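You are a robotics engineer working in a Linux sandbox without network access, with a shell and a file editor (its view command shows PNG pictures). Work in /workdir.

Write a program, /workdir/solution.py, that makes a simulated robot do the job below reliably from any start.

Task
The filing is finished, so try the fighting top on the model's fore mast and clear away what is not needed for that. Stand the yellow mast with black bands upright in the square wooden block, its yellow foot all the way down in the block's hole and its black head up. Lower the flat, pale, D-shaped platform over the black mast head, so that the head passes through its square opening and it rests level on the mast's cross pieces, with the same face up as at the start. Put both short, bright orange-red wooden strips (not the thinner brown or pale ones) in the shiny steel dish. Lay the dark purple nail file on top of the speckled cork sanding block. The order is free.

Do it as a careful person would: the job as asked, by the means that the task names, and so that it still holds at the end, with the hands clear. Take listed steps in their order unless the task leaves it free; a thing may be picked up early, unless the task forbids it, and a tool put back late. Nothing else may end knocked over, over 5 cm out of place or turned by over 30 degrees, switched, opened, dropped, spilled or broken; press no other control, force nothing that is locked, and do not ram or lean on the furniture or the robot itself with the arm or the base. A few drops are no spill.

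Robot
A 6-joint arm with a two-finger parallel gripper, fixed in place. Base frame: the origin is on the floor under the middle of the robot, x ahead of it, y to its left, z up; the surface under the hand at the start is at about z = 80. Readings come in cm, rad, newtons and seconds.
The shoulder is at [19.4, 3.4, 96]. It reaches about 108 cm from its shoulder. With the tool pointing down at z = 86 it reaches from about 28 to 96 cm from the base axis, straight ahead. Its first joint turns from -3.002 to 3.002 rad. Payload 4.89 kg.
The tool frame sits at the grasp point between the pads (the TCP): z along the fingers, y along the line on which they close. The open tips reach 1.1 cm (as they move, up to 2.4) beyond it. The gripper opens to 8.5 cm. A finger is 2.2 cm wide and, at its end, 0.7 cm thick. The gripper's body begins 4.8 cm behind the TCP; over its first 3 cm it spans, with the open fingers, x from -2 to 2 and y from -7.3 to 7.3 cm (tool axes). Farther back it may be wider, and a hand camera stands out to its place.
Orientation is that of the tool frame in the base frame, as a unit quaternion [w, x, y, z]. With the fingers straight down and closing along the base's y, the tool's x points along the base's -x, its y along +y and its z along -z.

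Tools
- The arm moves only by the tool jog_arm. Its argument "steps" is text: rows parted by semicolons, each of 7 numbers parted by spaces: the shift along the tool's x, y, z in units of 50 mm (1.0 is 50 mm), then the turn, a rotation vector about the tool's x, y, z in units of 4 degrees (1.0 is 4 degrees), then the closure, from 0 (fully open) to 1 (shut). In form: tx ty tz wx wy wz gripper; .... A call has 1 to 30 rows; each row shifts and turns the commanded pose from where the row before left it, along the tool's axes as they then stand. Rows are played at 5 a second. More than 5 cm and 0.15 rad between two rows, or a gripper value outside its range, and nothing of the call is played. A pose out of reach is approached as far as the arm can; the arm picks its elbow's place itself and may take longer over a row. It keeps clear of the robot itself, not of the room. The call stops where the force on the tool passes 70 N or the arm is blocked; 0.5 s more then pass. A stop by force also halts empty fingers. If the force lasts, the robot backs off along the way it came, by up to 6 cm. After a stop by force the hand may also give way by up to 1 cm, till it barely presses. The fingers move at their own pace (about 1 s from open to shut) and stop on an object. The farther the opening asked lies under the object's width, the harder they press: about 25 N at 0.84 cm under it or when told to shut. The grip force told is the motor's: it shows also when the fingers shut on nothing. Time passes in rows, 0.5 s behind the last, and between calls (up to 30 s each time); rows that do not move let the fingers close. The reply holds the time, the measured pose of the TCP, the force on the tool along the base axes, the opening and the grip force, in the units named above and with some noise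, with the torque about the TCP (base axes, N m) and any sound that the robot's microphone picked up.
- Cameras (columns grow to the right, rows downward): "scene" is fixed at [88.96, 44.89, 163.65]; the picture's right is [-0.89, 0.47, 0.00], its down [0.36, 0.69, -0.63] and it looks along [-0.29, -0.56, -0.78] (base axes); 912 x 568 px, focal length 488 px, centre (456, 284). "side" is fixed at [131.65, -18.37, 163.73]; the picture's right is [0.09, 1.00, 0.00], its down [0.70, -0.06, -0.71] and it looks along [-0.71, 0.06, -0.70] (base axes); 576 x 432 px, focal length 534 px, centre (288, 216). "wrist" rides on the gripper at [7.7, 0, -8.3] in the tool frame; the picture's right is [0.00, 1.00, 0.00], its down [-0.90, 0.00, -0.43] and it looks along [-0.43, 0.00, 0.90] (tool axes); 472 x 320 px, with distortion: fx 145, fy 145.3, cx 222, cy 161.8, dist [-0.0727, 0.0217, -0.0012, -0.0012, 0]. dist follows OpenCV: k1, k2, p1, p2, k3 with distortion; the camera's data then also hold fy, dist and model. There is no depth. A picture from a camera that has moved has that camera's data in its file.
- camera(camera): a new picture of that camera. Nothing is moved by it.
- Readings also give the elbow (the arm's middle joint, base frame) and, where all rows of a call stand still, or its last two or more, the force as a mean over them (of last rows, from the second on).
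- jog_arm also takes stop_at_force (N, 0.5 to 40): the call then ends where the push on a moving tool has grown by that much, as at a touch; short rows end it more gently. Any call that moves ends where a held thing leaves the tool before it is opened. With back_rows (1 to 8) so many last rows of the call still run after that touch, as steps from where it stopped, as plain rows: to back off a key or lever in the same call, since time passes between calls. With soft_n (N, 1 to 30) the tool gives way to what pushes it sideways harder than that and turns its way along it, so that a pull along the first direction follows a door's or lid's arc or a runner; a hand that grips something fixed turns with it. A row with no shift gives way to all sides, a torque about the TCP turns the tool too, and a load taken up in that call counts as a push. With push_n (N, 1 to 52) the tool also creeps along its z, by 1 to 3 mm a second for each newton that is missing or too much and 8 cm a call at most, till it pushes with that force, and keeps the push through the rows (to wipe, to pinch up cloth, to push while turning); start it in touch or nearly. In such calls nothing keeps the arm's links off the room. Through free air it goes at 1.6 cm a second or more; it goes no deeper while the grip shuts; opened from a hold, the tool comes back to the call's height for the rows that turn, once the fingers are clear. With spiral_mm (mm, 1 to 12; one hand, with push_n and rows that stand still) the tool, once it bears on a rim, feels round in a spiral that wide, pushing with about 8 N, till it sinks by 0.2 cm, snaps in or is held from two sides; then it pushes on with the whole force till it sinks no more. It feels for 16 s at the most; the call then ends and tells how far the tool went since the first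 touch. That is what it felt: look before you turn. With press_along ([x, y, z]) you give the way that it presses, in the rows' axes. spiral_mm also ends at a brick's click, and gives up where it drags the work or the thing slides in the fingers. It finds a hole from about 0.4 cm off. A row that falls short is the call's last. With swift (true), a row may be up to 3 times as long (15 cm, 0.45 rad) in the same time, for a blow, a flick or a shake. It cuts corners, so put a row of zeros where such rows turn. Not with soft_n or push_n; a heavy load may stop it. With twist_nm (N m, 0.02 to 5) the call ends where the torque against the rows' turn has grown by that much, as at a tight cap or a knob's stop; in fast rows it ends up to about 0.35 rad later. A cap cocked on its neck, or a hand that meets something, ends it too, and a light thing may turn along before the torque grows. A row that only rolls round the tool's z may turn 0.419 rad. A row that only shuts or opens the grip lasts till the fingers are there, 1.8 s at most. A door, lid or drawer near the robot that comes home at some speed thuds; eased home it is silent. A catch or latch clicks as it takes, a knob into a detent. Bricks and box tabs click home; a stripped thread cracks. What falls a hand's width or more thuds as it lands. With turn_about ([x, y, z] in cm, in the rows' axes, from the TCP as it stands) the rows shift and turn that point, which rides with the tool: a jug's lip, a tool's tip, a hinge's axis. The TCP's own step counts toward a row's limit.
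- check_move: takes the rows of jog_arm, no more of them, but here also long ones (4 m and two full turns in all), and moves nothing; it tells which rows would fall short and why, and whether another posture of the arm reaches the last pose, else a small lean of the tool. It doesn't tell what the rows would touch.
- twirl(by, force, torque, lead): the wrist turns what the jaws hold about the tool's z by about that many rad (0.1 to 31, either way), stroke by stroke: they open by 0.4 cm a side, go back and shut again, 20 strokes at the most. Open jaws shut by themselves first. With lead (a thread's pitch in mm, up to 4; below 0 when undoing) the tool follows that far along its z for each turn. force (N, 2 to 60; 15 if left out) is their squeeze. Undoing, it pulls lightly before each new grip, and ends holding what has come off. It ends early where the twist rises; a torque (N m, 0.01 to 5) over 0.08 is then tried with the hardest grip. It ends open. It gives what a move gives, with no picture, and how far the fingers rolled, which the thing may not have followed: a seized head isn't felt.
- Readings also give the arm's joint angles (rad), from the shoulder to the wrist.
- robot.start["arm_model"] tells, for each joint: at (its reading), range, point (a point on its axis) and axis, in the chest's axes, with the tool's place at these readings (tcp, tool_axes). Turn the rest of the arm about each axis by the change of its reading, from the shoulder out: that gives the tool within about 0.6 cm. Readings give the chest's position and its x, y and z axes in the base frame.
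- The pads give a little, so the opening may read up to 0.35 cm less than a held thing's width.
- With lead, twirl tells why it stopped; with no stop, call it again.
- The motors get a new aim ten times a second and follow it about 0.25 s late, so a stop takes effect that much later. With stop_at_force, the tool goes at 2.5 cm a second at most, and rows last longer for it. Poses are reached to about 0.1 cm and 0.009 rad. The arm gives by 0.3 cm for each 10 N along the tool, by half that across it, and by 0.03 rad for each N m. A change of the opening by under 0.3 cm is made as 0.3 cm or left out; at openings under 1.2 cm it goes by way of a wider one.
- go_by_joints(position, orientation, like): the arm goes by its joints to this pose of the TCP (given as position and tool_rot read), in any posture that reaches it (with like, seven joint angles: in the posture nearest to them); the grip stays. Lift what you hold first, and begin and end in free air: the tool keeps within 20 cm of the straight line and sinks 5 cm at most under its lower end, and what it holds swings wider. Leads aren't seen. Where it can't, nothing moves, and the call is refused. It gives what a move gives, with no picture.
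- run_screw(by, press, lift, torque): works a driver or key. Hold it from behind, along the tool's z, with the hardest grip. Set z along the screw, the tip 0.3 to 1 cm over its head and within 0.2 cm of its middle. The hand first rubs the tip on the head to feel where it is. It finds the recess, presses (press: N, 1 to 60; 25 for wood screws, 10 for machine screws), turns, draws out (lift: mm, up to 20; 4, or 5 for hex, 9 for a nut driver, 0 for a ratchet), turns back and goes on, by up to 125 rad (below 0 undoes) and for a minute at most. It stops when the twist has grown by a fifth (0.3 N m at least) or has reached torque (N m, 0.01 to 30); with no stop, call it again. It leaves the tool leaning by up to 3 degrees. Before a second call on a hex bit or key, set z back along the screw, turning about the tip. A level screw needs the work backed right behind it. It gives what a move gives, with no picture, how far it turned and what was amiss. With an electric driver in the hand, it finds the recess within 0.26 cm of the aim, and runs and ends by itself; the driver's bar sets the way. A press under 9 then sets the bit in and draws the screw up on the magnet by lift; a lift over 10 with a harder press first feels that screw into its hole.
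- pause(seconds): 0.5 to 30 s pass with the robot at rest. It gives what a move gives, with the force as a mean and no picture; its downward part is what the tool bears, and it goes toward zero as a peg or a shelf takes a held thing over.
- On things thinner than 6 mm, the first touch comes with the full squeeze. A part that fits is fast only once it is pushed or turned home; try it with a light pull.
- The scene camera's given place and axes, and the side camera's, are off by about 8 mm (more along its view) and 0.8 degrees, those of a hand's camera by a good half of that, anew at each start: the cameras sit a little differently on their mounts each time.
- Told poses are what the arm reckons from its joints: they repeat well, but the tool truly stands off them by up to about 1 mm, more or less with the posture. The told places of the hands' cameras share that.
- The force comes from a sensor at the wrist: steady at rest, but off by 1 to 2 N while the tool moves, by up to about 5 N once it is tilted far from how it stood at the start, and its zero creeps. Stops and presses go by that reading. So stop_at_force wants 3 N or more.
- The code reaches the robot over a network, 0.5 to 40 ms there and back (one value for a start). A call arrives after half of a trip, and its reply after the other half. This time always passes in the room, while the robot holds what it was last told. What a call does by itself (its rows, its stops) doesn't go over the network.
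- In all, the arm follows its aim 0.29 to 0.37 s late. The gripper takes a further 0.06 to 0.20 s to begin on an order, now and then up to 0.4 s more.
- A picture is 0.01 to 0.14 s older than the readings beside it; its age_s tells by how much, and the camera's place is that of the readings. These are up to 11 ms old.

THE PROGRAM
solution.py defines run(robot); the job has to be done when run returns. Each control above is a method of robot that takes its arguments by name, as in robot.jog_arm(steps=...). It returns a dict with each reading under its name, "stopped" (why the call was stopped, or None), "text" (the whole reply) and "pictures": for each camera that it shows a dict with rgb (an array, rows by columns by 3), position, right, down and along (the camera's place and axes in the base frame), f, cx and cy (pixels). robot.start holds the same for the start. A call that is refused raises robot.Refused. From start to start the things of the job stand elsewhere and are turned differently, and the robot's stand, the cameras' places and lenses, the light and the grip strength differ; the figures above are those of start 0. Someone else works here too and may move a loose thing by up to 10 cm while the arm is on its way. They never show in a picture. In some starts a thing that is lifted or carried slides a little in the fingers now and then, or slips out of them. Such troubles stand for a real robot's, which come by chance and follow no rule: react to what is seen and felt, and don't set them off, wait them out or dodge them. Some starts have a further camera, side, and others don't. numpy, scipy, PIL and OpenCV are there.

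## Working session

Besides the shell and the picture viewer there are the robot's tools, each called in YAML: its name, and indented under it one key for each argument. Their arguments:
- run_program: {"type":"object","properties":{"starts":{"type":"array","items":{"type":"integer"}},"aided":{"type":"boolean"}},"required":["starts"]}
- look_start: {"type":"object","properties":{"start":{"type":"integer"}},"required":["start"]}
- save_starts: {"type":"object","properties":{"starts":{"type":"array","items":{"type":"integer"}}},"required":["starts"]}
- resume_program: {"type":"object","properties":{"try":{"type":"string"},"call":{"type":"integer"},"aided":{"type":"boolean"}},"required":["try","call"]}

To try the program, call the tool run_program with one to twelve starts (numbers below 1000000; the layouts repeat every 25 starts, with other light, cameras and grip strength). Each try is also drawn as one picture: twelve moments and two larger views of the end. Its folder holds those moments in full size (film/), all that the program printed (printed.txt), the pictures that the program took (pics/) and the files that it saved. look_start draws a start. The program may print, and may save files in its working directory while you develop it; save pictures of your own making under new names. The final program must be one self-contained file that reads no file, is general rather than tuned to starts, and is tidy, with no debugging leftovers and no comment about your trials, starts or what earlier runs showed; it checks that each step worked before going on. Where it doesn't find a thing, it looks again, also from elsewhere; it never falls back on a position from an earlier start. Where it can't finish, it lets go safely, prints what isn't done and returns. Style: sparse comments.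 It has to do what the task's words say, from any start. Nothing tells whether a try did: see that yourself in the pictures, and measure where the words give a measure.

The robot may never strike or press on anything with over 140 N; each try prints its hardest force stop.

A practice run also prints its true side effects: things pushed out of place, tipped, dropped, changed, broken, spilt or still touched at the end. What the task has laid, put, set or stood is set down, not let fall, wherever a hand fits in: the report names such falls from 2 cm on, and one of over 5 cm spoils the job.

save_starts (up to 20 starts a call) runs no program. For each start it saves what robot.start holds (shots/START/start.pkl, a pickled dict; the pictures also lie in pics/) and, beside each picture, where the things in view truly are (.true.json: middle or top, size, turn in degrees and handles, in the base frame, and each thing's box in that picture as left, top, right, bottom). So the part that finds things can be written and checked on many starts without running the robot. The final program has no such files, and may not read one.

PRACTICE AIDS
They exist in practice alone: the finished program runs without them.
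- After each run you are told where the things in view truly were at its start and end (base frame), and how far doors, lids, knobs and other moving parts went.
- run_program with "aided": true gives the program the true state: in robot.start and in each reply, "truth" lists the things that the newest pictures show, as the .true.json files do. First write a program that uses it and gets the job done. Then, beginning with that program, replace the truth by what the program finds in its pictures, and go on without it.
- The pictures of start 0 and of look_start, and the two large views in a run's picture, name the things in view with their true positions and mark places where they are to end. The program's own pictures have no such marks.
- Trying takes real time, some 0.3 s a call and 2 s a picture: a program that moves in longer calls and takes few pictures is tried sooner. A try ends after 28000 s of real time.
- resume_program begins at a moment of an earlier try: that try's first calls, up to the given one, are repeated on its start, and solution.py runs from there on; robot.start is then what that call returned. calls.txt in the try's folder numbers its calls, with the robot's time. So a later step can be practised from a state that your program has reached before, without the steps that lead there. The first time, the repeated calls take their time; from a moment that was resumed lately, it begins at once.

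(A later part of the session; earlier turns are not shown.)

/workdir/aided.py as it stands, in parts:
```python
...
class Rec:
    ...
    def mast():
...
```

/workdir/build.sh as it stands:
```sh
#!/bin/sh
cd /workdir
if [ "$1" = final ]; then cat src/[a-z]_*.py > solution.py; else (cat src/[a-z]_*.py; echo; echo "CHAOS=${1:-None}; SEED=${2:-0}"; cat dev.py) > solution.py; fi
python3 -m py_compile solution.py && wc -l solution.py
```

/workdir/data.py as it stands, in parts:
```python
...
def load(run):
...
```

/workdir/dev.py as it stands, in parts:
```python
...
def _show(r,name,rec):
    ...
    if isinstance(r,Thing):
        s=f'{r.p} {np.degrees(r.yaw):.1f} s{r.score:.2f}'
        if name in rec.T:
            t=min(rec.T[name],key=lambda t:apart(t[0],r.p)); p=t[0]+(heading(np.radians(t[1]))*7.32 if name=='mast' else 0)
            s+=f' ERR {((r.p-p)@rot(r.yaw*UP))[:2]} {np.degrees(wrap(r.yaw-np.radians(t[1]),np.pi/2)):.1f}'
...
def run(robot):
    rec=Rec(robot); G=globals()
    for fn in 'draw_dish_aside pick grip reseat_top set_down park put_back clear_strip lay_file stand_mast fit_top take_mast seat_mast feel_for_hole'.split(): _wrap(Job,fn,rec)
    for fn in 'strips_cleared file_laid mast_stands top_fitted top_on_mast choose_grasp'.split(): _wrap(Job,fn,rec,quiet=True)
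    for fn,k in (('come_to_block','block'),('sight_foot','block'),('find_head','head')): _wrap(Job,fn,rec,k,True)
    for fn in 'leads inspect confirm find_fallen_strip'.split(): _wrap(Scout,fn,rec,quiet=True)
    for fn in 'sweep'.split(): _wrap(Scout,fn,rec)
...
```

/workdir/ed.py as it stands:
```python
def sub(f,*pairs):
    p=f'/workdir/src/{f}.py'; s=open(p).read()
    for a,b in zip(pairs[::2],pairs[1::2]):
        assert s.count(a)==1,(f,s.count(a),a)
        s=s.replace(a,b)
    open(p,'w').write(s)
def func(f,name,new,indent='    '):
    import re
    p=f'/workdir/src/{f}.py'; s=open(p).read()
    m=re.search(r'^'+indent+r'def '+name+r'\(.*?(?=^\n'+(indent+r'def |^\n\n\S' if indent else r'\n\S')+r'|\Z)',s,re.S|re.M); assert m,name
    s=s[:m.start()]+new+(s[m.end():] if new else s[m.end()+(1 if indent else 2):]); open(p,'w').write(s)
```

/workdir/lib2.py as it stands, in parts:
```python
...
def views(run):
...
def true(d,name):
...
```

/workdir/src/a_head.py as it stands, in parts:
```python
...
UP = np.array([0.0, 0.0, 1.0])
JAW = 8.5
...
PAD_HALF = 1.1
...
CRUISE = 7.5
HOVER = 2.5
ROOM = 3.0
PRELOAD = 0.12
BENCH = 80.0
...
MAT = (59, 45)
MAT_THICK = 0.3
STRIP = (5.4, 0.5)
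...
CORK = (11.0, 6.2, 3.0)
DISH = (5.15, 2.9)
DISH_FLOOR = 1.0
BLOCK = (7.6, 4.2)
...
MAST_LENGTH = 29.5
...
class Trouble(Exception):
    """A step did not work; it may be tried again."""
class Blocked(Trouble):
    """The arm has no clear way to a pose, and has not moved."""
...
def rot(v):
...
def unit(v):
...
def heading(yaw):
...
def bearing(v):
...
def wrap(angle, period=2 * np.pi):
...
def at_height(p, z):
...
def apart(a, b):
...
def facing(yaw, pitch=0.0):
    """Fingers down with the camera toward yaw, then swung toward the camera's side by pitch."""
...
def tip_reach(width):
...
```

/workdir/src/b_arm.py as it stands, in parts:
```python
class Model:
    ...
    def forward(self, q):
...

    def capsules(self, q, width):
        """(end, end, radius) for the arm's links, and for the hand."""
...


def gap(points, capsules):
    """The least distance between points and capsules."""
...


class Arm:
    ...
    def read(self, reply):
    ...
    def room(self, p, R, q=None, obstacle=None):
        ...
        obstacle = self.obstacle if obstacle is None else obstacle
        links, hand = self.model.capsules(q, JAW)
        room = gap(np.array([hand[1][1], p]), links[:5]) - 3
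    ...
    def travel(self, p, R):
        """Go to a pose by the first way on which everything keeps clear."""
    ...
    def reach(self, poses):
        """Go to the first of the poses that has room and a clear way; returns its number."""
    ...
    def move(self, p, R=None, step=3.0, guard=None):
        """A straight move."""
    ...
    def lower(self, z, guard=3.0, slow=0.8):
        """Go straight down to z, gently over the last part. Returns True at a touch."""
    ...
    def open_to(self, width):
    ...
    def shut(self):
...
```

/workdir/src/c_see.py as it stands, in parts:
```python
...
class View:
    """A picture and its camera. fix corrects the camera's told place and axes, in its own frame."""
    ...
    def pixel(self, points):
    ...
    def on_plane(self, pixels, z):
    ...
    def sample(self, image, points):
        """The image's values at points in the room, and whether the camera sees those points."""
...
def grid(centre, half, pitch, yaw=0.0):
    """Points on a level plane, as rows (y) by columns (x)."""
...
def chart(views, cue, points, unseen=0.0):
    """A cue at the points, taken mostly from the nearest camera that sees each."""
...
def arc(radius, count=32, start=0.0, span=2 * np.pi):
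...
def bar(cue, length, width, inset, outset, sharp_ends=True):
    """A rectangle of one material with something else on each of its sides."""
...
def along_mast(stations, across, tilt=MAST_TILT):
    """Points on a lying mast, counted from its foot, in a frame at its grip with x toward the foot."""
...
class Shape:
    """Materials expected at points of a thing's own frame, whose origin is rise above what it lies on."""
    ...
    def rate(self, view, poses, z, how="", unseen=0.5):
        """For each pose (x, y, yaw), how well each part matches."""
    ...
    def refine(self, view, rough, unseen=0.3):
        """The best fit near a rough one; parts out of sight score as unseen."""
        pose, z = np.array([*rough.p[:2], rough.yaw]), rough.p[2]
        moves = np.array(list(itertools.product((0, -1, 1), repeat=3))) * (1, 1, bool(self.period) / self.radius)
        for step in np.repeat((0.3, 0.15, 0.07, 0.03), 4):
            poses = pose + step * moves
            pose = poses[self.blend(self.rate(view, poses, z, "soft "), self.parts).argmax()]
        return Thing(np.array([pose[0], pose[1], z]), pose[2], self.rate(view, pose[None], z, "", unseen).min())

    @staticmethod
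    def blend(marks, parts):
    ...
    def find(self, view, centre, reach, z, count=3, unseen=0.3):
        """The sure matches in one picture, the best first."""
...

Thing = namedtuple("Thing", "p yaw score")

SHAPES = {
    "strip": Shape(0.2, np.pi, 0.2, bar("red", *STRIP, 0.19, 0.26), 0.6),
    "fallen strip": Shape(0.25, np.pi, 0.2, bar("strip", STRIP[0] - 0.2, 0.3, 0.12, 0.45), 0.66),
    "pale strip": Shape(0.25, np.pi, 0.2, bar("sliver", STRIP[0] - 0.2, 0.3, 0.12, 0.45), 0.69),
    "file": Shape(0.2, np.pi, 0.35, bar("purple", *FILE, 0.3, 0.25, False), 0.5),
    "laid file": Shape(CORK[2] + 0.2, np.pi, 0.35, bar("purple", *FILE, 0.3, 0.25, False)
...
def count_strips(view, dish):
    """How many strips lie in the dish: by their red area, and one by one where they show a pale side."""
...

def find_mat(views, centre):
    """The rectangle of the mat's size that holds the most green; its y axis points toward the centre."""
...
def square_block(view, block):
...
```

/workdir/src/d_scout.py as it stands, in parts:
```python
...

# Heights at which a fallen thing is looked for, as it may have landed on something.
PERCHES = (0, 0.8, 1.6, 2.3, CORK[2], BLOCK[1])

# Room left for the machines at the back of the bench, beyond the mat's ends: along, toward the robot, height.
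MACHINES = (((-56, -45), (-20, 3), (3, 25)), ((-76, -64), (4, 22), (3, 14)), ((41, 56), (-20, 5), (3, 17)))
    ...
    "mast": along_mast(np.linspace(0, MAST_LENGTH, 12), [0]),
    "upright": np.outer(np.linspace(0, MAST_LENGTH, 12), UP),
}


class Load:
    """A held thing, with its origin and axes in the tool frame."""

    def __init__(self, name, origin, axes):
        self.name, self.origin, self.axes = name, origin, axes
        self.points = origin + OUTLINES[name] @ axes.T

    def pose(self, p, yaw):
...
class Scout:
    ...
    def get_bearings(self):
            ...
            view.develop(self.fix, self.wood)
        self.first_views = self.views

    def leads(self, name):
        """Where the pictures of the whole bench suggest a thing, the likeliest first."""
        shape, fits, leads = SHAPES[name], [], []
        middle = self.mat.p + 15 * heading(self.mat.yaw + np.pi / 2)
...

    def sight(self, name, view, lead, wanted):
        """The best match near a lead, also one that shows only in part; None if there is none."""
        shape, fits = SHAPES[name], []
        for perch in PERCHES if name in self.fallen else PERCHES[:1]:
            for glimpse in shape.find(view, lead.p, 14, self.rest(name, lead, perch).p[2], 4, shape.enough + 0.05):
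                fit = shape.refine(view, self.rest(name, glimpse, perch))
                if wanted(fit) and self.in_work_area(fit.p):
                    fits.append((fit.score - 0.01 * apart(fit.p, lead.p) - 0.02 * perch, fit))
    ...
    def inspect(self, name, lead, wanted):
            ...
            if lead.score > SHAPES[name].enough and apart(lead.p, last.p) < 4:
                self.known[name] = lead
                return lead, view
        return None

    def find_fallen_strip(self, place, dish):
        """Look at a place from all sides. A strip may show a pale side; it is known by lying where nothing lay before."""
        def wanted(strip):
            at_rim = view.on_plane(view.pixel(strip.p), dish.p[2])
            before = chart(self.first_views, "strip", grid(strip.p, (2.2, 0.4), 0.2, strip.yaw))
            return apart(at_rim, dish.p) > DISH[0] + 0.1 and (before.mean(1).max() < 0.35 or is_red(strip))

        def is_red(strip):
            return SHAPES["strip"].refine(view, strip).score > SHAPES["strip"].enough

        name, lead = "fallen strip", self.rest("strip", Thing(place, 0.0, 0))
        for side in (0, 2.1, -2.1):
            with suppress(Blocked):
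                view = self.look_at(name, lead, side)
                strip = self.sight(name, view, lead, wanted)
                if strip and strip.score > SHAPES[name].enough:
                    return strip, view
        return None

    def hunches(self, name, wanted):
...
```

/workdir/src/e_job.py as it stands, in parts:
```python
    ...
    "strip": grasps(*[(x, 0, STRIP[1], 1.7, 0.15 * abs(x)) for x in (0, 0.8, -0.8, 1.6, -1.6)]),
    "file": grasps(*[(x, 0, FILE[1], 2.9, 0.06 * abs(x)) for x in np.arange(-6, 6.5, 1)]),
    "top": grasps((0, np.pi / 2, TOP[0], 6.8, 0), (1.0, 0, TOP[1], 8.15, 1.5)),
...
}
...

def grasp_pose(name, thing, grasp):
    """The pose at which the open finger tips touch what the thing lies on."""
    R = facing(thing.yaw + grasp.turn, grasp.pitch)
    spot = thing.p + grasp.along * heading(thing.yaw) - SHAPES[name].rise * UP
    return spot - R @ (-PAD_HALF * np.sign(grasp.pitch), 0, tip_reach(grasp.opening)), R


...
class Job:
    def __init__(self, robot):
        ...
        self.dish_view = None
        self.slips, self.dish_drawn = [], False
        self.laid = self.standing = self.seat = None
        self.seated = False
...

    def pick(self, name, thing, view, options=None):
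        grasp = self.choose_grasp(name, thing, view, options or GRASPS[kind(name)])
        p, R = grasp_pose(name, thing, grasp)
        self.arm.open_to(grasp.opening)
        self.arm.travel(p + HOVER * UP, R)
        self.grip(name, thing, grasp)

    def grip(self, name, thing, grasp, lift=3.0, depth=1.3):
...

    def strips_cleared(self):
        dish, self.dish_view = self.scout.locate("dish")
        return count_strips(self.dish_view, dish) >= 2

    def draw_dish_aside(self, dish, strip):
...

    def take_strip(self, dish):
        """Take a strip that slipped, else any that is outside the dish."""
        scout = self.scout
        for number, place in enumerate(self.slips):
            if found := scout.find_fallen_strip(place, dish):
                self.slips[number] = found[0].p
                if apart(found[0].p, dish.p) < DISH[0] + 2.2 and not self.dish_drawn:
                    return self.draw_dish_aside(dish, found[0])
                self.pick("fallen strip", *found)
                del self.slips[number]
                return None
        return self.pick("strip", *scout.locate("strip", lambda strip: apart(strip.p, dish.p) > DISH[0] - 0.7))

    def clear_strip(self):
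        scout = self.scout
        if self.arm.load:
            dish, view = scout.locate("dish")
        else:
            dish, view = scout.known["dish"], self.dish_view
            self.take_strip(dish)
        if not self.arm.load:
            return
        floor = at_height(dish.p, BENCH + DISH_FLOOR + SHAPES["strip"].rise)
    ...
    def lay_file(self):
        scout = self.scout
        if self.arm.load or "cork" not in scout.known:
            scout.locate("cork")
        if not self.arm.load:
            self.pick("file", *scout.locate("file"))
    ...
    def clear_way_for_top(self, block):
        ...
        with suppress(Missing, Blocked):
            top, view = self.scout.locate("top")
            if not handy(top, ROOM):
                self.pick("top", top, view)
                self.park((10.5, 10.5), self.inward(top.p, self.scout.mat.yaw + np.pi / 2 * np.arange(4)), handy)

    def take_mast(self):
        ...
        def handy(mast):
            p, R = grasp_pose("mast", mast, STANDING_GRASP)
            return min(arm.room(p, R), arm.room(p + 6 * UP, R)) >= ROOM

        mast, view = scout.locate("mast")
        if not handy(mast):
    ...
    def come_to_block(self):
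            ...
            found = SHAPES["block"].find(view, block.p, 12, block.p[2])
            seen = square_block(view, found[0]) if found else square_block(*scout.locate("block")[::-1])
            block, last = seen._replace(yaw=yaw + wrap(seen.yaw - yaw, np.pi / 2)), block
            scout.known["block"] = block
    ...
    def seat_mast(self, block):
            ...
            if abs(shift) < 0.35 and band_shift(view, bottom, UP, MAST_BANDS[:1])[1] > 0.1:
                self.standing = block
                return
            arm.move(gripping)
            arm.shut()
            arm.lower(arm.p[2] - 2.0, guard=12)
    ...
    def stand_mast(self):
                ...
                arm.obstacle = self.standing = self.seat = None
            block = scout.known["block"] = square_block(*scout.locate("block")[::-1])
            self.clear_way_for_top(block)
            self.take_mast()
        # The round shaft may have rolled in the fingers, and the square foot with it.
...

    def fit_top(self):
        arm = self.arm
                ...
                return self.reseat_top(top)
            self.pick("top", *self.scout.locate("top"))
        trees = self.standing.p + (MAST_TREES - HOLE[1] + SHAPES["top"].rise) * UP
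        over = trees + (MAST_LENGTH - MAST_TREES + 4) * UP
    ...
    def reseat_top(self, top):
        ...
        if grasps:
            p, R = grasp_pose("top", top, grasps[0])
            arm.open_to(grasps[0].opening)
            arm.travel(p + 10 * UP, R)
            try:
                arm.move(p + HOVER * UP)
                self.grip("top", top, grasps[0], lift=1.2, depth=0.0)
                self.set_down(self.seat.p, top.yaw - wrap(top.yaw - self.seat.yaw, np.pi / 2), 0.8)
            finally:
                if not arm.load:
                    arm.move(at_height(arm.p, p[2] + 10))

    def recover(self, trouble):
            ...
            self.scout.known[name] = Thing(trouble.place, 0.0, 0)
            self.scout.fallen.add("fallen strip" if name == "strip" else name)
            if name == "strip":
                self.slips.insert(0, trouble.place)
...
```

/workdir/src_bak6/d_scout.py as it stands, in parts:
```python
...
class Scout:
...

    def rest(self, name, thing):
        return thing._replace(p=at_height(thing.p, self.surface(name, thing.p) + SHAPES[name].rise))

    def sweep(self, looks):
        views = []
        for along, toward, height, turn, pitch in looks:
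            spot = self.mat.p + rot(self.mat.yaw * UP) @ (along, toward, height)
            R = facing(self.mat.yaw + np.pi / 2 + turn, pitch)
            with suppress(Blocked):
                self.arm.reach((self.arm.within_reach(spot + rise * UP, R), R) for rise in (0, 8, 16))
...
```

```bash
cd /workdir && cat > e10.py <<'E'
from ed import *
import re
p='/workdir/src/b_arm.py'; s=open(p).read()
a=s.index('    def capsules('); b=s.index('def gap(')
s=s[:a]+'''    def links(self, q):
        """The arm's links as capsules: (end, end, radius)."""
        _, _, P, A = self.forward(q)
        elbow = P[2] + A[1] * ((P[1] - P[2]) @ A[1])
        return [(P[0] - 18 * UP, P[0], 8.0), (P[0], P[1], 7.0), (P[1], elbow, 5.5), (elbow, P[2], 6.0),
                (P[2], P[3], 4.0), (P[3] - 1.5 * A[3], P[4], 4.2), (P[4] + 1.5 * A[4], P[4] - 10 * A[4], 4.2)]


def hand_at(p, R, width):
    """The hand's body, camera, knuckles and fingers as capsules."""
    y = width / 2 + 0.6
    hand = [((0, 0, -25.5), (0, 0, -9), 4.2), ((0, 0, -12), (7.7, 0, -9.5), 2.8),
            ((0, -5.2, -5), (0, 5.2, -5), 2.2), ((0, y, -3), (0, y, 1.1), 1.3), ((0, -y, -3), (0, -y, 1.1), 1.3)]
    return [(p + R @ a, p + R @ b, r) for a, b, r in hand]


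'''+s[b:]
s=s.replace("links, hand = self.model.capsules(q, JAW)","links, hand = self.model.links(q), hand_at(p, R, JAW)")
open(p,'w').write(s)

func('c_see','rate','''    def rate(self, view, poses, how="", unseen=0.5):
        """For each pose (x, y, z, yaw, slope), how well each part matches."""
        (cos, level), (sin, rise) = (f(poses[:, 3:].T[..., None]) for f in (np.cos, np.sin))
        marks = []
        for cue, points in self.parts:
            x, y, z = points.T
            x, z = level * x - rise * z, rise * x + level * z
            room = poses[:, None, :3] + np.stack([cos * x - sin * y, sin * x + cos * y, z], -1)
            value, seen = view.sample(view.cue(how + cue), room)
            marks.append(((value * seen).sum(1) + unseen * 0.04 * len(points)) / (seen.sum(1) + 0.04 * len(points)))
        return np.array(marks)
''')
sub('c_see','''        pose, z = np.array([*rough.p[:2], rough.yaw]), rough.p[2]
        moves = np.array(list(itertools.product((0, -1, 1), repeat=3))) * (1, 1, bool(self.period) / self.radius)
''','''        pose, turn = np.array([*rough.p, rough.yaw, rough.slope]), bool(self.period) / self.radius
        moves = np.array(list(itertools.product((0, -1, 1), (0, -1, 1), [0], (0, -turn, turn), [0])))
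''','''self.blend(self.rate(view, poses, z, "soft "), self.parts).argmax()]
        return Thing(np.array([pose[0], pose[1], z]), pose[2], self.rate(view, pose[None], z, "", unseen).min())
''','''self.blend(self.rate(view, poses, "soft "), self.parts).argmax()]
        return Thing(pose[:3], pose[3], self.rate(view, pose[None], "", unseen).min(), pose[4])

    def gauge(self, thing, first, second):
        """A long thing seen in a first picture, at the height and slope at which it also fits a second."""
        rises = np.array(list(itertools.product(np.arange(-0.15, 5, 0.15), repeat=2)))
        a, b = (first.on_plane(first.pixel(thing.p + along * heading(thing.yaw)), thing.p[2] + rise[:, None])
                for along, rise in zip((-8, 8), rises.T))
        x, y, z = (b - a).T
        poses = np.c_[(a + b) / 2, np.arctan2(y, x), np.arctan2(z, np.hypot(x, y))]
        best = poses[(self.blend(self.rate(second, poses, "soft "), self.parts) - 0.005 * rises.sum(1)).argmax()]
        return self.refine(second, Thing(best[:3], best[3], 0, best[4]))
''',
'''Thing = namedtuple("Thing", "p yaw score")
''','''class Thing(namedtuple("Thing", "p yaw score slope", defaults=[0.0])):
    def axes(self):
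        return rot(self.yaw * UP) @ rot([0, -self.slope, 0])

''',
'''    "fallen strip": Shape(0.25, np.pi, 0.2, bar("strip", STRIP[0] - 0.2, 0.3, 0.12, 0.45), 0.66),
''','',
'''def find_mat(views, centre):''','''def strip_on_rim(view, dish):
    """The direction in which a strip sticks out over the dish's rim, or None."""
    ring = arc(DISH[0] - 0.15, 120)
    red = chart([view], "red", dish.p + ring)
    return unit(ring[red.argmax()]) if red.max() > 0.7 else None


def find_mat(views, centre):''')

sub('d_scout','''# Heights at which a fallen thing is looked for, as it may have landed on something.
PERCHES = (0, 0.8, 1.6, 2.3, CORK[2], BLOCK[1])

''','',
'''    "upright": np.outer(np.linspace(0, MAST_LENGTH, 12), UP),
}
''','''    "upright": np.outer(np.linspace(0, MAST_LENGTH, 12), UP),
}

# The tops of the things that stand up from the bench.
TOPS = {
    "dish": arc(DISH[0]),
    "cork": grid(np.zeros(3), np.divide(CORK[:2], 2), 0.5).reshape(-1, 3),
    "block": grid(np.zeros(3), BLOCK[0] / 2, 0.76).reshape(-1, 3),
    "mast": along_mast(np.arange(0, MAST_LENGTH, 0.7), (-0.5, 0.5)),
}
''',
'''        self.first_views = self.views
''','''        self.first_views = self.views
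        for name in TOPS:
            for lead in self.leads(name)[:1]:
                self.known[name] = lead
''')
func('d_scout','rest','''    def rest(self, name, thing):
        """The thing as it would lie on the bench or the mat."""
        return Thing(at_height(thing.p, BENCH + MAT_THICK * self.on_mat(thing.p) + SHAPES[name].rise), thing.yaw, thing.score)

    def intrusion(self, name, p, R, width):
        """How deep the hand would reach into the tall things, other than the one named."""
        tops = [thing.p + TOPS[other] @ thing.axes().T for other, thing in self.known.items() if other in TOPS and other != name]
        return max([0] + [-gap(points, hand_at(p, R, width)) for points in tops])
''')
func('d_scout','sight','''    def sight(self, name, view, lead, wanted):
        """The best match near a lead, also one that shows only in part; None if there is none."""
        shape = SHAPES[name]
        glimpses = shape.find(view, lead.p, 14, lead.p[2], 4, shape.enough + 0.05)
        fits = [shape.refine(view, self.rest(name, fit)) for fit in glimpses if wanted(fit) and self.in_work_area(fit.p)]
        return max(fits, key=lambda fit: fit.score - 0.01 * apart(fit.p, lead.p), default=None)
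''')
sub('d_scout','''                self.known[name] = lead
                return lead, view
''','''                if name in self.fallen and name in ("file", "mast"):
                    lead = SHAPES[name].gauge(lead, view, self.look_at(name, lead, np.pi))
                self.known[name] = square_block(view, lead) if name == "block" else lead
                return self.known[name], view
''')
func('d_scout','find_fallen_strip','''    def find_fallen_strip(self, place, dish):
        """Look at a place from all sides. A strip that shows a pale side is known by lying where nothing lay before."""
        def outside(strip):
            return apart(view.on_plane(view.pixel(strip.p), dish.p[2]), dish.p) > DISH[0] + 0.1

        def new(strip):
            before = chart(self.first_views, "sliver", grid(strip.p, (2.2, 0.4), 0.2, strip.yaw))
            return outside(strip) and before.mean(1).max() < 0.35

        lead = self.rest("strip", Thing(place, 0.0, 0))
        for side in (0, 2.1, -2.1):
            with suppress(Blocked):
                view = self.look_at("strip", lead, side)
                for name, wanted in (("strip", outside), ("pale strip", new)):
                    strip = self.sight(name, view, lead, wanted)
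                    if strip and strip.score > SHAPES[name].enough:
                        return name, strip, view
        return None
''')

func('e_job','grasp_pose','''def grasp_pose(name, thing, grasp):
    """The pose at which the open finger tips touch what the thing lies on."""
    R = thing.axes() @ facing(grasp.turn, grasp.pitch)
    spot = thing.p + thing.axes() @ (grasp.along, 0, -SHAPES[name].rise)
    return spot - R @ (-PAD_HALF * np.sign(grasp.pitch), 0, tip_reach(grasp.opening)), R
''','')
func('e_job','choose_grasp','''    def failures(self, thing):
        return [grasp for grasp, spot in self.failed if apart(spot, thing.p) < 2]

    def choose_grasp(self, name, thing, view, options):
        """The grasp whose fingers come down most freely, and for which the arm has room."""
        scout, costs = self.scout, []
        ground = "green" if scout.on_mat(thing.p) else "wood"
        for grasp in options:
            p, R = grasp_pose(name, thing, grasp)
            pads = thing.p + (footprint(grasp) - SHAPES[name].rise * UP) @ thing.axes().T
            clutter = 1 - chart([view] + scout.views, ground, pads, 0.9).mean()
            failures = sum(0.5 * (used == grasp) + 0.7 * (abs(used.along - grasp.along) < 0.5) for used in self.failures(thing))
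            awkward = abs(wrap(thing.yaw + grasp.turn - bearing(self.arm.model.base - p)))
            costs.append(grasp.cost + 10 * clutter + 6 * scout.intrusion(name, p, R, grasp.opening) + failures + 0.05 * awkward)
        for k in np.argsort(costs):
            p, R = grasp_pose(name, thing, options[k])
            if min(self.arm.room(p, R), self.arm.room(p + 6 * UP, R)) >= ROOM:
                return options[k]
        raise Blocked(f"the {NAMES[kind(name)]} is out of reach")
''')
func('e_job','pick','''    def pick(self, name, thing, view, options=None):
        grasp = self.choose_grasp(name, thing, view, options or GRASPS[kind(name)])
        self.failed.append((grasp, thing.p))
        self.grip(name, thing, grasp)
        self.failed.pop()
        self.arm.move(self.arm.p + 3 * UP)
''')
func('e_job','grip','''    def grip(self, name, thing, grasp, height=5.0, depth=0.8):
        """Come down on a thing from a height, feel as far as depth for what it lies on, and close on it."""
        arm = self.arm
        p, R = grasp_pose(name, thing, grasp)
        arm.open_to(grasp.opening)
        arm.travel(p + height * UP, R)
        if arm.move(p + HOVER * UP, step=0.5, guard=4):
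            raise Trouble(f"something is in the way of the {NAMES[kind(name)]}")
        thing = self.scout.confirm(name, thing)
        p, R = grasp_pose(name, thing, grasp)
        name = kind(name)
        arm.move(p + HOVER * UP, R)
        touched = arm.lower(p[2] - depth, slow=depth + 0.6)
        if arm.true_p[2] > p[2] + 1.0:
            raise Trouble(f"something is in the way of the {NAMES[name]}")
        middle = thing.p + touched * (arm.true_p[2] - p[2]) * UP
        if touched:
            arm.move(arm.p + (tip_reach(grasp.width) - tip_reach(arm.width) - PRELOAD) * UP)
        arm.shut()
        if not -0.35 < arm.width - grasp.width < 0.25:
            arm.open_to(grasp.opening)
            raise Trouble(f"the fingers missed the {NAMES[name]}")
        self.source = (name, arm.p, arm.R)
        arm.load = Load(name, R.T @ (middle - arm.true_p) * (1, 0, 1), R.T @ thing.axes())
        arm.gripped = arm.width

    def draw(self, spot, way):
        """Bring the shut finger tips down to a spot, or onto what lies there, and draw them sideways."""
        arm = self.arm
        toward = bearing(arm.model.base - spot)
        R = facing(toward + wrap(bearing(way) + np.pi / 2 - toward, np.pi))
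        arm.shut()
        arm.reach([(spot + (tip_reach(0) + 4) * UP, R)])
        arm.lower(spot[2] + tip_reach(0))
        arm.move(arm.p + way, step=0.4, guard=12)
        arm.move(arm.p + 4 * UP)
''')
func('e_job','strips_cleared','''    def strips_cleared(self):
        dish, self.dish_view = self.scout.locate("dish")
        return count_strips(self.dish_view, dish) >= 2 and strip_on_rim(self.dish_view, dish) is None
''')
func('e_job','draw_dish_aside','')
func('e_job','take_strip','''    def take_strip(self, dish):
        """Take a strip, first one that slipped; or, where the fingers can't get round it, make way for them."""
        scout = self.scout
        place, found = next(((place, found) for place in self.slips if (found := scout.find_fallen_strip(place, dish))), (None, None))
        out = strip_on_rim(self.dish_view, dish)
        if not found and out is not None and self.nudges.count("rim") < 2:
            self.nudges.append("rim")
            return self.draw(dish.p + 8.2 * out + 0.15 * UP, -4.8 * out)
        name, strip, view = found or ("strip", *scout.locate("strip", lambda strip: apart(strip.p, dish.p) > DISH[0] - 0.7))
        if apart(strip.p, dish.p) < DISH[0] + 2.2 and "dish" not in self.nudges:
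            self.nudges.append("dish")
            shift = min(3.3, DISH[0] + 2.9 - apart(strip.p, dish.p))
            return self.draw(at_height(dish.p, BENCH + DISH_FLOOR + 1.0), (3.8 + shift) * unit(at_height(dish.p - strip.p, 0)))
        if len(self.failures(strip)) >= 2:
            self.failed = []
            way = max(arc(3, 12), key=lambda way: max(
                chart([view], ground, grid(strip.p + way, (3.2, 2), 0.3, strip.yaw)).mean() for ground in ("wood", "green")))
            return self.draw(strip.p + 0.12 * way - 0.4 * UP, way)
        self.pick(name, strip, view)
        self.slips = [other for other in self.slips if other is not place]
        return None
''')
sub('e_job','''        self.slips, self.dish_drawn = [], False
''','''        self.slips, self.nudges = [], []
''',
'''for x in np.arange(-6, 6.5, 1)]''','''for x in np.arange(-8, 8.5, 1)]''',
'''        if self.arm.load or "cork" not in scout.known:
            scout.locate("cork")
''','''        scout.locate("cork")
''',
'''            return min(arm.room(p, R), arm.room(p + 6 * UP, R)) >= ROOM

        mast, view''','''            flat = abs(mast.slope) < 0.06 and mast.p[2] < scout.rest("mast", mast).p[2] + 0.5
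            free = not scout.intrusion("mast", p, R, STANDING_GRASP.opening + 1)
            return flat and free and min(arm.room(p, R), arm.room(p + 6 * UP, R)) >= ROOM

        mast, view''',
'''square_block(*scout.locate("block")[::-1])
            block, last''','''scout.locate("block")[0]
            block, last''',
'''            block = scout.known["block"] = square_block(*scout.locate("block")[::-1])
            self.clear_way_for_top(block)
''','''            self.clear_way_for_top(scout.locate("block")[0])
''',
'''                self.standing = block
                return
''','''                self.standing = block
                del self.scout.known["mast"]
                return
''',
'''            self.pick("top", *self.scout.locate("top"))
''','''            top, view = self.scout.locate("top")
            self.pick("top", top, view)
            self.leave_mat(top)
''',
'''    def fit_top(self):''','''    def leave_mat(self, top):
        """Carry the platform low until it is clear of the small things on the mat."""
        toward = MAT[1] / 2 + 7 - self.scout.from_mat(top.p)[1]
        if 0 < toward < 25:
            with suppress(Blocked):
                self.hover([(top.p + toward * heading(self.scout.mat.yaw + np.pi / 2), top.yaw)], CRUISE)

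    def fit_top(self):''',
'''            p, R = grasp_pose("top", top, grasps[0])
            arm.open_to(grasps[0].opening)
            arm.travel(p + 10 * UP, R)
            try:
                arm.move(p + HOVER * UP)
                self.grip("top", top, grasps[0], lift=1.2, depth=0.0)
''','''            try:
                self.grip("top", top, grasps[0], height=10, depth=0.0)
                arm.move(arm.p + 1.2 * UP)
''','''arm.move(at_height(arm.p, p[2] + 10))''','''arm.move(at_height(arm.p, top.p[2] + 12))''',
'''            self.scout.fallen.add("fallen strip" if name == "strip" else name)
''','''            self.scout.fallen.add(name)
''')
E
python3 e10.py && sed -i "s/def marks.*/def marks(name,v,t): return SHAPES[name].rate(v,np.array([[*t.p,t.yaw,t.slope]])).ravel()/" lib2.py && sed -i "s/'draw_dish_aside pick/'draw pick/; s/s=f'{r.p} {np.degrees(r.yaw):.1f} s{r.score:.2f}'/s=f'{r.p} {np.degrees(r.yaw):.1f} s{r.score:.2f}'+(f' slope {np.degrees(r.slope):.1f}' if r.slope else '')/; s/(heading(np.radians(t\[1\]))\*7.32 if name=='mast' else 0)/(heading(r.yaw)*7.32 if name=='mast' else 0)/" dev.py && ./build.sh && cat > t46.py <<'E'
from lib2 import *
R=pickle.load(open('dish.pkl','rb')); L=[]
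for run,i,ins,dish,pic,hand,(fix,wood) in R:
    v=View(pic,fix,wood,hand); dish=Thing(*dish); L.append((chart([v],'red',dish.p+arc(DISH[0]-0.15,120)).max(),run,i))
print(sorted(L)[-5:])
for i in (23,33):
    d=views('016_start4')[i]; dish=SHAPES['dish'].refine(d['v'],true(d,'dish')); print(chart([d['v']],'red',dish.p+arc(DISH[0]-0.15,120)).max(),strip_on_rim(d['v'],dish))
for run,I in(('016_start4',(12,15,18,21,22)),('016_start8',(19,20,22,23,25,26,28,29))):
    D=views(run)
    for i in I:
        d=D[i]; d['T']['strip'].sort(key=lambda t:apart(t[0],d['p'])); t=true(d,'strip'); t=t._replace(p=d['T']['strip'][0][0])
        f=SHAPES['strip'].refine(d['v'],t,0.9); print(run,i,f.p-t.p,marks('strip',d['v'],f))
E
python3 -W ignore t46.py
```

```text
1644 solution.py
[(np.float32(0.0), '015_start7', 18), (np.float32(0.0), '015_start7', 42), (np.float32(0.023517681), '015_start13', 229), (np.float32(0.049080316), '015_start13', 184), (np.float32(1.0), '015_start11', 18)]
1.0 [ 0.67 -0.74  0.  ]
0.9600089 [ 0.67 -0.74  0.  ]
016_start4 12 [ 0.   -0.15  0.  ] [0.83 0.59 0.64 0.98 0.98 0.98 0.98]
016_start4 15 [-0.04  0.    0.  ] [0.96 0.88 0.92 0.98 0.98 0.98 0.98]
016_start4 18 [-0.07  0.07  0.  ] [0.98 0.96 0.97 0.98 0.98 0.98 0.98]
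016_start4 21 [ 0.07 -0.47  0.  ] [0.81 0.49 0.28 0.98 0.98 0.97 0.98]
016_start4 22 [-0.04  0.03  0.  ] [0.98 0.97 0.98 0.98 0.98 0.98 0.98]
016_start8 19 [-0.08  0.    0.  ] [0.97 0.86 0.98 0.98 0.98 0.98 0.98]
016_start8 20 [-0.15 -0.15  0.  ] [0.72 0.83 0.7  0.98 0.73 0.98 0.98]
016_start8 22 [-0.15  0.03  0.  ] [0.96 0.94 0.97 0.98 0.98 0.98 0.98]
016_start8 23 [-0.23  0.08  0.  ] [0.92 0.92 0.33 0.98 0.98 0.98 0.95]
016_start8 25 [-0.07  0.03  0.  ] [0.98 0.93 0.98 0.98 0.98 0.98 0.98]
016_start8 26 [-0.08 -0.07  0.  ] [0.95 0.8  0.52 0.98 0.97 0.98 0.98]
016_start8 28 [-0.15 -0.04  0.  ] [0.97 0.89 0.98 0.98 0.98 0.98 0.98]
016_start8 29 [-0.15 -0.18  0.  ] [0.51 0.75 0.64 0.98 0.82 0.98 0.98]
```

```bash
cd /workdir && ls && wc -l src/* && cat build.sh && cat src/a_head.py src/b_arm.py
```

```text
__pycache__
aided.py
build.sh
crops.py
data.py
dev.py
dish.pkl
e1.py
e10.py
e2.py
e3.py
e4.py
e5.py
e6.py
e7.py
e8.py
e9.py
ed.py
exlib.py
exp1.py
exp2.py
fix.pkl
fix0.npy
kin0.py
lib.py
lib2.py
mont.py
notable.py
p1.py
p2.py
p3.py
p4.py
p5.py
pale.pkl
pics
pv.py
runs
seg.py
shots
showlog.py
solution.py
src
src_bak6
start0
summ.py
t1.py
t10.py
t11.py
t12.py
t13.py
t14.py
t15.py
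t16.py
t17.py
t18.py
t19.py
t2.py
t20.py
t21.py
t22.py
t23.py
t24.py
t25.py
t26.py
t27.py
t28.py
t29.py
t3.py
t30.py
t31.py
t32.py
t33.py
t34.py
t35.py
t36.py
t37.py
t38.py
t39.py
t4.py
t40.py
t41.py
t42.py
t43.py
t44.py
t45.py
t46.py
t5.py
t6.py
t7.py
t8.py
t9.py
v
vis0.py
  106 src/a_head.py
  237 src/b_arm.py
  451 src/c_see.py
  246 src/d_scout.py
  506 src/e_job.py
 1546 total
#!/bin/sh
cd /workdir
if [ "$1" = final ]; then cat src/[a-z]_*.py > solution.py; else (cat src/[a-z]_*.py; echo; echo "CHAOS=${1:-None}; SEED=${2:-0}"; cat dev.py) > solution.py; fi
python3 -m py_compile solution.py && wc -l solution.py
"""Clear the strips and the nail file away, stand the fore mast in its block and fit the fighting top.

Lengths are in cm and angles in rad, in the base frame unless a name says otherwise.
"""
import itertools
from collections import namedtuple
from contextlib import suppress

import cv2
import numpy as np
from scipy.ndimage import gaussian_filter, map_coordinates
from scipy.optimize import least_squares
from scipy.spatial.transform import Rotation

UP = np.array([0.0, 0.0, 1.0])

JAW = 8.5
TIP_REACH = ([0.0, 1.3, 2.6, 4.3, 6.0, 7.3, 8.5], [2.40, 2.41, 2.38, 2.21, 1.87, 1.52, 1.09])
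PAD_HALF = 1.1
FINGER = 0.7
CRUISE = 7.5
HOVER = 2.5
ROOM = 3.0
PRELOAD = 0.12

BENCH = 80.0
WOOD = np.array([0.26, -0.33, 5.0])
MAT = (59, 45)
MAT_THICK = 0.3
STRIP = (5.4, 0.5)
FILE = (17.8, 1.9)
TOP = (5.7, 7.4)
CORK = (11.0, 6.2, 3.0)
DISH = (5.15, 2.9)
DISH_FLOOR = 1.0
BLOCK = (7.6, 4.2)
HOLE = (1.18, 3.4)
MAST_LENGTH = 29.5
MAST_RADIUS = 0.54
MAST_BANDS = 6.2 + 2.4 * np.arange(7)
MAST_TREES = 24.2
MAST_GRIP = 7.4
MAST_TILT = np.radians(4.9)
MAST_ANGLE = np.pi / 4


class Trouble(Exception):
    """A step did not work; it may be tried again."""


class Blocked(Trouble):
    """The arm has no clear way to a pose, and has not moved."""


class Missing(Trouble):
    """A thing was not found anywhere."""


class Dropped(Trouble):
    """What was carried left the fingers near a place."""

    def __init__(self, place):
        super().__init__("it slipped out of the fingers")
        self.place = place


def rot(v):
    return cv2.Rodrigues(np.asarray(v, float))[0]


def rotvec(R):
    return Rotation.from_matrix(R).as_rotvec()


def unit(v):
    return np.asarray(v, float) / np.linalg.norm(v)


def heading(yaw):
    return np.array([np.cos(yaw), np.sin(yaw), 0.0])


def bearing(v):
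    return np.arctan2(v[1], v[0])


def wrap(angle, period=2 * np.pi):
    return (angle + period / 2) % period - period / 2


def at_height(p, z):
    return np.array([p[0], p[1], z], float)


def apart(a, b):
    return np.hypot(a[0] - b[0], a[1] - b[1])


def facing(yaw, pitch=0.0):
    """Fingers down with the camera toward yaw, then swung toward the camera's side by pitch."""
    return np.c_[heading(yaw), heading(yaw - np.pi / 2), -UP] @ rot([0, pitch, 0])


def tip_reach(width):
    return float(np.interp(width, *TIP_REACH))


class Model:
    """Kinematics and a capsule outline of the arm."""

    def __init__(self, start):
        model = start["arm_model"]
        origin = np.array(start["chest position"], float)
        self.used = [i for i, axis in enumerate(model["axis"]) if np.linalg.norm(axis) > 0.5]
        self.zero, self.limits, points, self.axes = (
            np.array(model[key], float)[self.used] for key in ("at", "range", "point", "axis"))
        self.points = points + origin
        self.tcp = np.array(model["tcp"], float) + origin
        self.tool = Rotation.from_matrix(np.array(model["tool_axes"], float).T).as_matrix()
        self.base = self.points[0]

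    def forward(self, q):
        R, t, points, axes = np.eye(3), np.zeros(3), [], []
        for point, axis, angle in zip(self.points, self.axes, q - self.zero):
            points.append(R @ point + t)
            axes.append(R @ axis)
            turn = rot(axis * angle)
            t, R = t + R @ (point - turn @ point), R @ turn
        return R @ self.tcp + t, R @ self.tool, np.array(points), np.array(axes)

    def inverse(self, p, R, q):
        """Joint angles for a pose, followed on from q; None where they'd pass a limit."""
        for _ in range(25):
            here, turn, points, axes = self.forward(q)
            error = np.r_[p - here, 30 * cv2.Rodrigues(R @ turn.T)[0].ravel()]
            if error @ error < 4e-4:
                margin = np.array([0.05, 0.05, 0.15, 0.05, 0.05, 0.08])
                inside = np.all(q > self.limits[:, 0] + margin) and np.all(q < self.limits[:, 1] - 0.06)
                return q if inside and abs(np.sin(q[4])) > 0.25 else None
            J = np.r_[np.cross(axes, here - points).T, 30 * axes.T]
            step = np.linalg.solve(J.T @ J + 0.3 * np.eye(6), J.T @ error)
            q = q + step * min(1.0, 0.4 / np.abs(step).max())
        return None

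    def links(self, q):
        """The arm's links as capsules: (end, end, radius)."""
        _, _, P, A = self.forward(q)
        elbow = P[2] + A[1] * ((P[1] - P[2]) @ A[1])
        return [(P[0] - 18 * UP, P[0], 8.0), (P[0], P[1], 7.0), (P[1], elbow, 5.5), (elbow, P[2], 6.0),
                (P[2], P[3], 4.0), (P[3] - 1.5 * A[3], P[4], 4.2), (P[4] + 1.5 * A[4], P[4] - 10 * A[4], 4.2)]


def hand_at(p, R, width):
    """The hand's body, camera, knuckles and fingers as capsules."""
    y = width / 2 + 0.6
    hand = [((0, 0, -25.5), (0, 0, -9), 4.2), ((0, 0, -12), (7.7, 0, -9.5), 2.8),
            ((0, -5.2, -5), (0, 5.2, -5), 2.2), ((0, y, -3), (0, y, 1.1), 1.3), ((0, -y, -3), (0, -y, 1.1), 1.3)]
    return [(p + R @ a, p + R @ b, r) for a, b, r in hand]


def gap(points, capsules):
    """The least distance between points and capsules."""
    a, b, r = (np.array(part)[:, None] for part in zip(*capsules))
    along = np.clip(((points - a) * (b - a)).sum(-1) / ((b - a) ** 2).sum(-1), 0, 1)
    return (np.linalg.norm(points - a - along[..., None] * (b - a), axis=-1) - r).min()


class Arm:
    """Moves the tool. (p, R) is the commanded pose, (true_p, true_R) the measured one."""

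    def __init__(self, robot):
        self.robot = robot
        self.model = Model(robot.start)
        self.closure = 0.0
        self.load = None
        self.gripped = 0.0
        self.obstacle = None
        self.machines = None
        self.read(robot.start)
        self.p, self.R = self.true_p, self.true_R

    def read(self, reply):
        self.true_p = np.array(reply["position"], float)
        self.true_R = Rotation.from_quat(np.roll(reply["tool_rot"], -1)).as_matrix()
        self.q = np.array(reply["joint angles"], float)[self.model.used]
        self.width = reply["grip_width"]
        self.force = np.array(reply["contact_force"], float)

    def split(self, p, R):
        """A tool orientation as a lean and a yaw; the yaw is counted so that the wrist stays in range."""
        axis = np.cross(-UP, R[:, 2])
        lean = axis * np.arccos(np.clip(-R[2, 2], -1, 1)) / max(np.linalg.norm(axis), 1e-9)
        out = p - 24 * R[:, 2] - self.model.base
        middle = bearing(out) - np.arcsin(min(1, 13.3 / np.hypot(*out[:2]))) + np.pi
        return lean, middle + wrap(bearing(rot(-lean) @ R[:, 0]) - middle)

    def line(self, start, end, step=4.0, ease=False):
        """Poses from start (left out) to end."""
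        (lean0, yaw0), (lean1, yaw1) = self.split(*start), self.split(*end)
        turn = np.hypot(np.linalg.norm(lean1 - lean0), yaw1 - yaw0)
        count = max(1, int(np.ceil(max(np.linalg.norm(end[0] - start[0]) / step, turn / 0.12))))
        shares = np.ones(count)
        if ease and count > 1:
            shares = np.r_[0.35, 0.7, np.ones(count - 2), 0.7, 0.35]
        return [(start[0] + t * (end[0] - start[0]), rot(lean0 + t * (lean1 - lean0)) @ facing(yaw0 + t * (yaw1 - yaw0)))
                for t in np.cumsum(shares) / shares.sum()]

    def posture(self, p, R):
        out = p - self.model.base
        q1 = bearing(out) - np.arcsin(min(1, 13.3 / np.hypot(*out[:2])))
        return self.model.inverse(p, R, np.array([q1, 0.4, 1.6, 2.0, np.pi / 2, q1 + np.pi - self.split(p, R)[1]]))

    def room(self, p, R, q=None, obstacle=None):
        """How far arm, hand and load keep from each other, the machines and the standing mast; -inf out of reach."""
        q = self.posture(p, R) if q is None else q
        if q is None:
            return -np.inf
        obstacle = self.obstacle if obstacle is None else obstacle
        links, hand = self.model.links(q), hand_at(p, R, JAW)
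        room = gap(np.array([hand[1][1], p]), links[:5]) - 3
        if self.load is not None:
            load = p + self.load.points @ R.T
            room = min(room, gap(load, links))
            hand += [(point, point + 0.01, 0.5) for point in load]
        return min([room] + [gap(points, links + hand) - 0.5 for points in (obstacle, self.machines) if points is not None])

    def hang(self, R):
        """How far the hand and its load reach below the TCP."""
        points = [(PAD_HALF, 0, 2.4), (-PAD_HALF, 0, 2.4), (10.5, 0, -7.5)]
        points = np.array(points if self.load is None else points + list(self.load.points))
        return -(points @ R[2]).min()

    def within_reach(self, p, R):
        inward = unit(at_height(self.model.base - p, 0))
        spots = (p + inward * shift for shift in (0, 1, 2, 3.5, 5, 7, 10, 14, 18, -2, -4))
        return next((spot for spot in spots if self.posture(spot, R) is not None), p)

    def routes(self, p, R):
        """Ways to a pose as lists of corners: up, across and down, the low ones first."""
        start = (self.p, self.R)
        low = BENCH + CRUISE + max(self.hang(turn) for _, turn in [start] + self.line(start, (p, R), 50))
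        heights = [low, low + 8, low + 16]
        if self.obstacle is not None:
            heights.append(low - BENCH - CRUISE + self.obstacle[:, 2].max() + 4)
        for swing, height in itertools.product((0, 0.35, -0.35), heights):
            if swing and self.obstacle is None:
                return
            corners = []
            for spot, turn in (start, (p, R)):
                raised = at_height(spot, max(spot[2], height))
                if spot[2] < low - 3:
                    corners.append((at_height(spot, spot[2] + 2.5), turn))
                corners.append((self.within_reach(raised, turn), turn))
                if spot is p and spot[2] < low - 3:
                    corners[-2:] = corners[:-3:-1]
                if spot is not p and swing:
                    aside = self.model.base + rot(swing * UP) @ (at_height(raised, height) - self.model.base)
                    corners.append((self.within_reach(aside, turn), turn))
            yield corners + [(p, R)]

    def travel(self, p, R):
        """Go to a pose by the first way on which everything keeps clear."""
        best, most = None, -np.inf
        wanted = min(ROOM, self.room(self.p, self.R, self.q) - 0.2, self.room(p, R) - 0.2)
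        for corners in self.routes(p, R):
            poses, q, room = [], self.q, np.inf
            for corner in corners:
                last = poses[-1] if poses else (self.p, self.R)
                if np.linalg.norm(corner[0] - last[0]) > 0.01 or np.abs(corner[1] - last[1]).max() > 1e-3:
                    poses += self.line(last, corner, ease=True)
            for pose in poses:
                q = self.model.inverse(*pose, q)
                room = -np.inf if q is None else min(room, self.room(*pose, q))
                if room <= most:
                    break
            if room > most:
                best, most = poses, room
            if most >= wanted:
                break
        if best is None or most < min(1.0, wanted):
            raise Blocked("no clear way for the arm")
        self.play(best + [(p, R)])

    def reach(self, poses):
        """Go to the first of the poses that has room and a clear way; returns its number."""
        for number, (p, R) in enumerate(poses):
            if self.room(p, R) >= ROOM:
                with suppress(Blocked):
                    self.travel(p, R)
                    return number
        raise Blocked("no room for the arm")

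    def play(self, poses, guard=None):
        """Run through the poses, one a row. Returns True where the guard ended it at a touch."""
        for first in range(0, len(poses), 30):
            part, rows, (p, R) = poses[first:first + 30], [], (self.p, self.R)
            for next_p, next_R in part:
                row = np.r_[R.T @ (next_p - p) / 5, np.degrees(rotvec(R.T @ next_R)) / 4, self.closure]
                rows.append(" ".join(f"{value:.6f}" for value in row))
                p, R = next_p, next_R
            options = {"stop_at_force": guard} if guard else {}
            reply = self.robot.jog_arm(steps="; ".join(rows), **options)
            self.read(reply)
            why = reply["stopped"]
            emptied = "left the tool" in (why or "")
            lost = self.load is not None and (emptied or self.width < 0.55 * self.gripped)
            if why and guard and "as was asked" in why and not lost:
                way = unit(p - self.p)
                self.p, self.R = self.p + way * ((self.true_p - self.p) @ way), R
                return True
            astray = np.linalg.norm(self.true_p - p) > 0.4 or np.linalg.norm(rotvec(R.T @ self.true_R)) > 0.02
            settled = first + 30 >= len(poses) and np.linalg.norm(self.force) < 4
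            self.p, self.R = (self.true_p, self.true_R) if why or (astray and settled) else (p, R)
            if lost:
                self.load = None
                row = np.argmin([np.linalg.norm(spot - self.true_p) for spot, _ in part])
                raise Dropped(part[max(row - 2, 0)][0])
            if emptied:
                return self.move(*poses[-1], guard=guard)
            if why or np.linalg.norm(self.force) > 15:
                raise Trouble(f"the arm met something ({why})")
        return False

    def move(self, p, R=None, step=3.0, guard=None):
        """A straight move."""
        end = (np.asarray(p, float), self.R if R is None else R)
        return self.play(self.line((self.p, self.R), end, step, ease=not guard) + [end], guard)

    def lower(self, z, guard=3.0, slow=0.8):
        """Go straight down to z, gently over the last part. Returns True at a touch."""
        if self.p[2] > z + slow + 0.2 and self.move(at_height(self.p, z + slow), step=0.4, guard=guard + 1):
            return True
        return self.move(at_height(self.p, z), step=0.1, guard=guard)

    def open_to(self, width):
        self.closure = float(np.clip(1 - width / JAW, 0, 1))
        self.load = None
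        self.play([(self.p, self.R)])

    def shut(self):
        self.closure = 1.0
        self.play([(self.p, self.R)] * 2)
```

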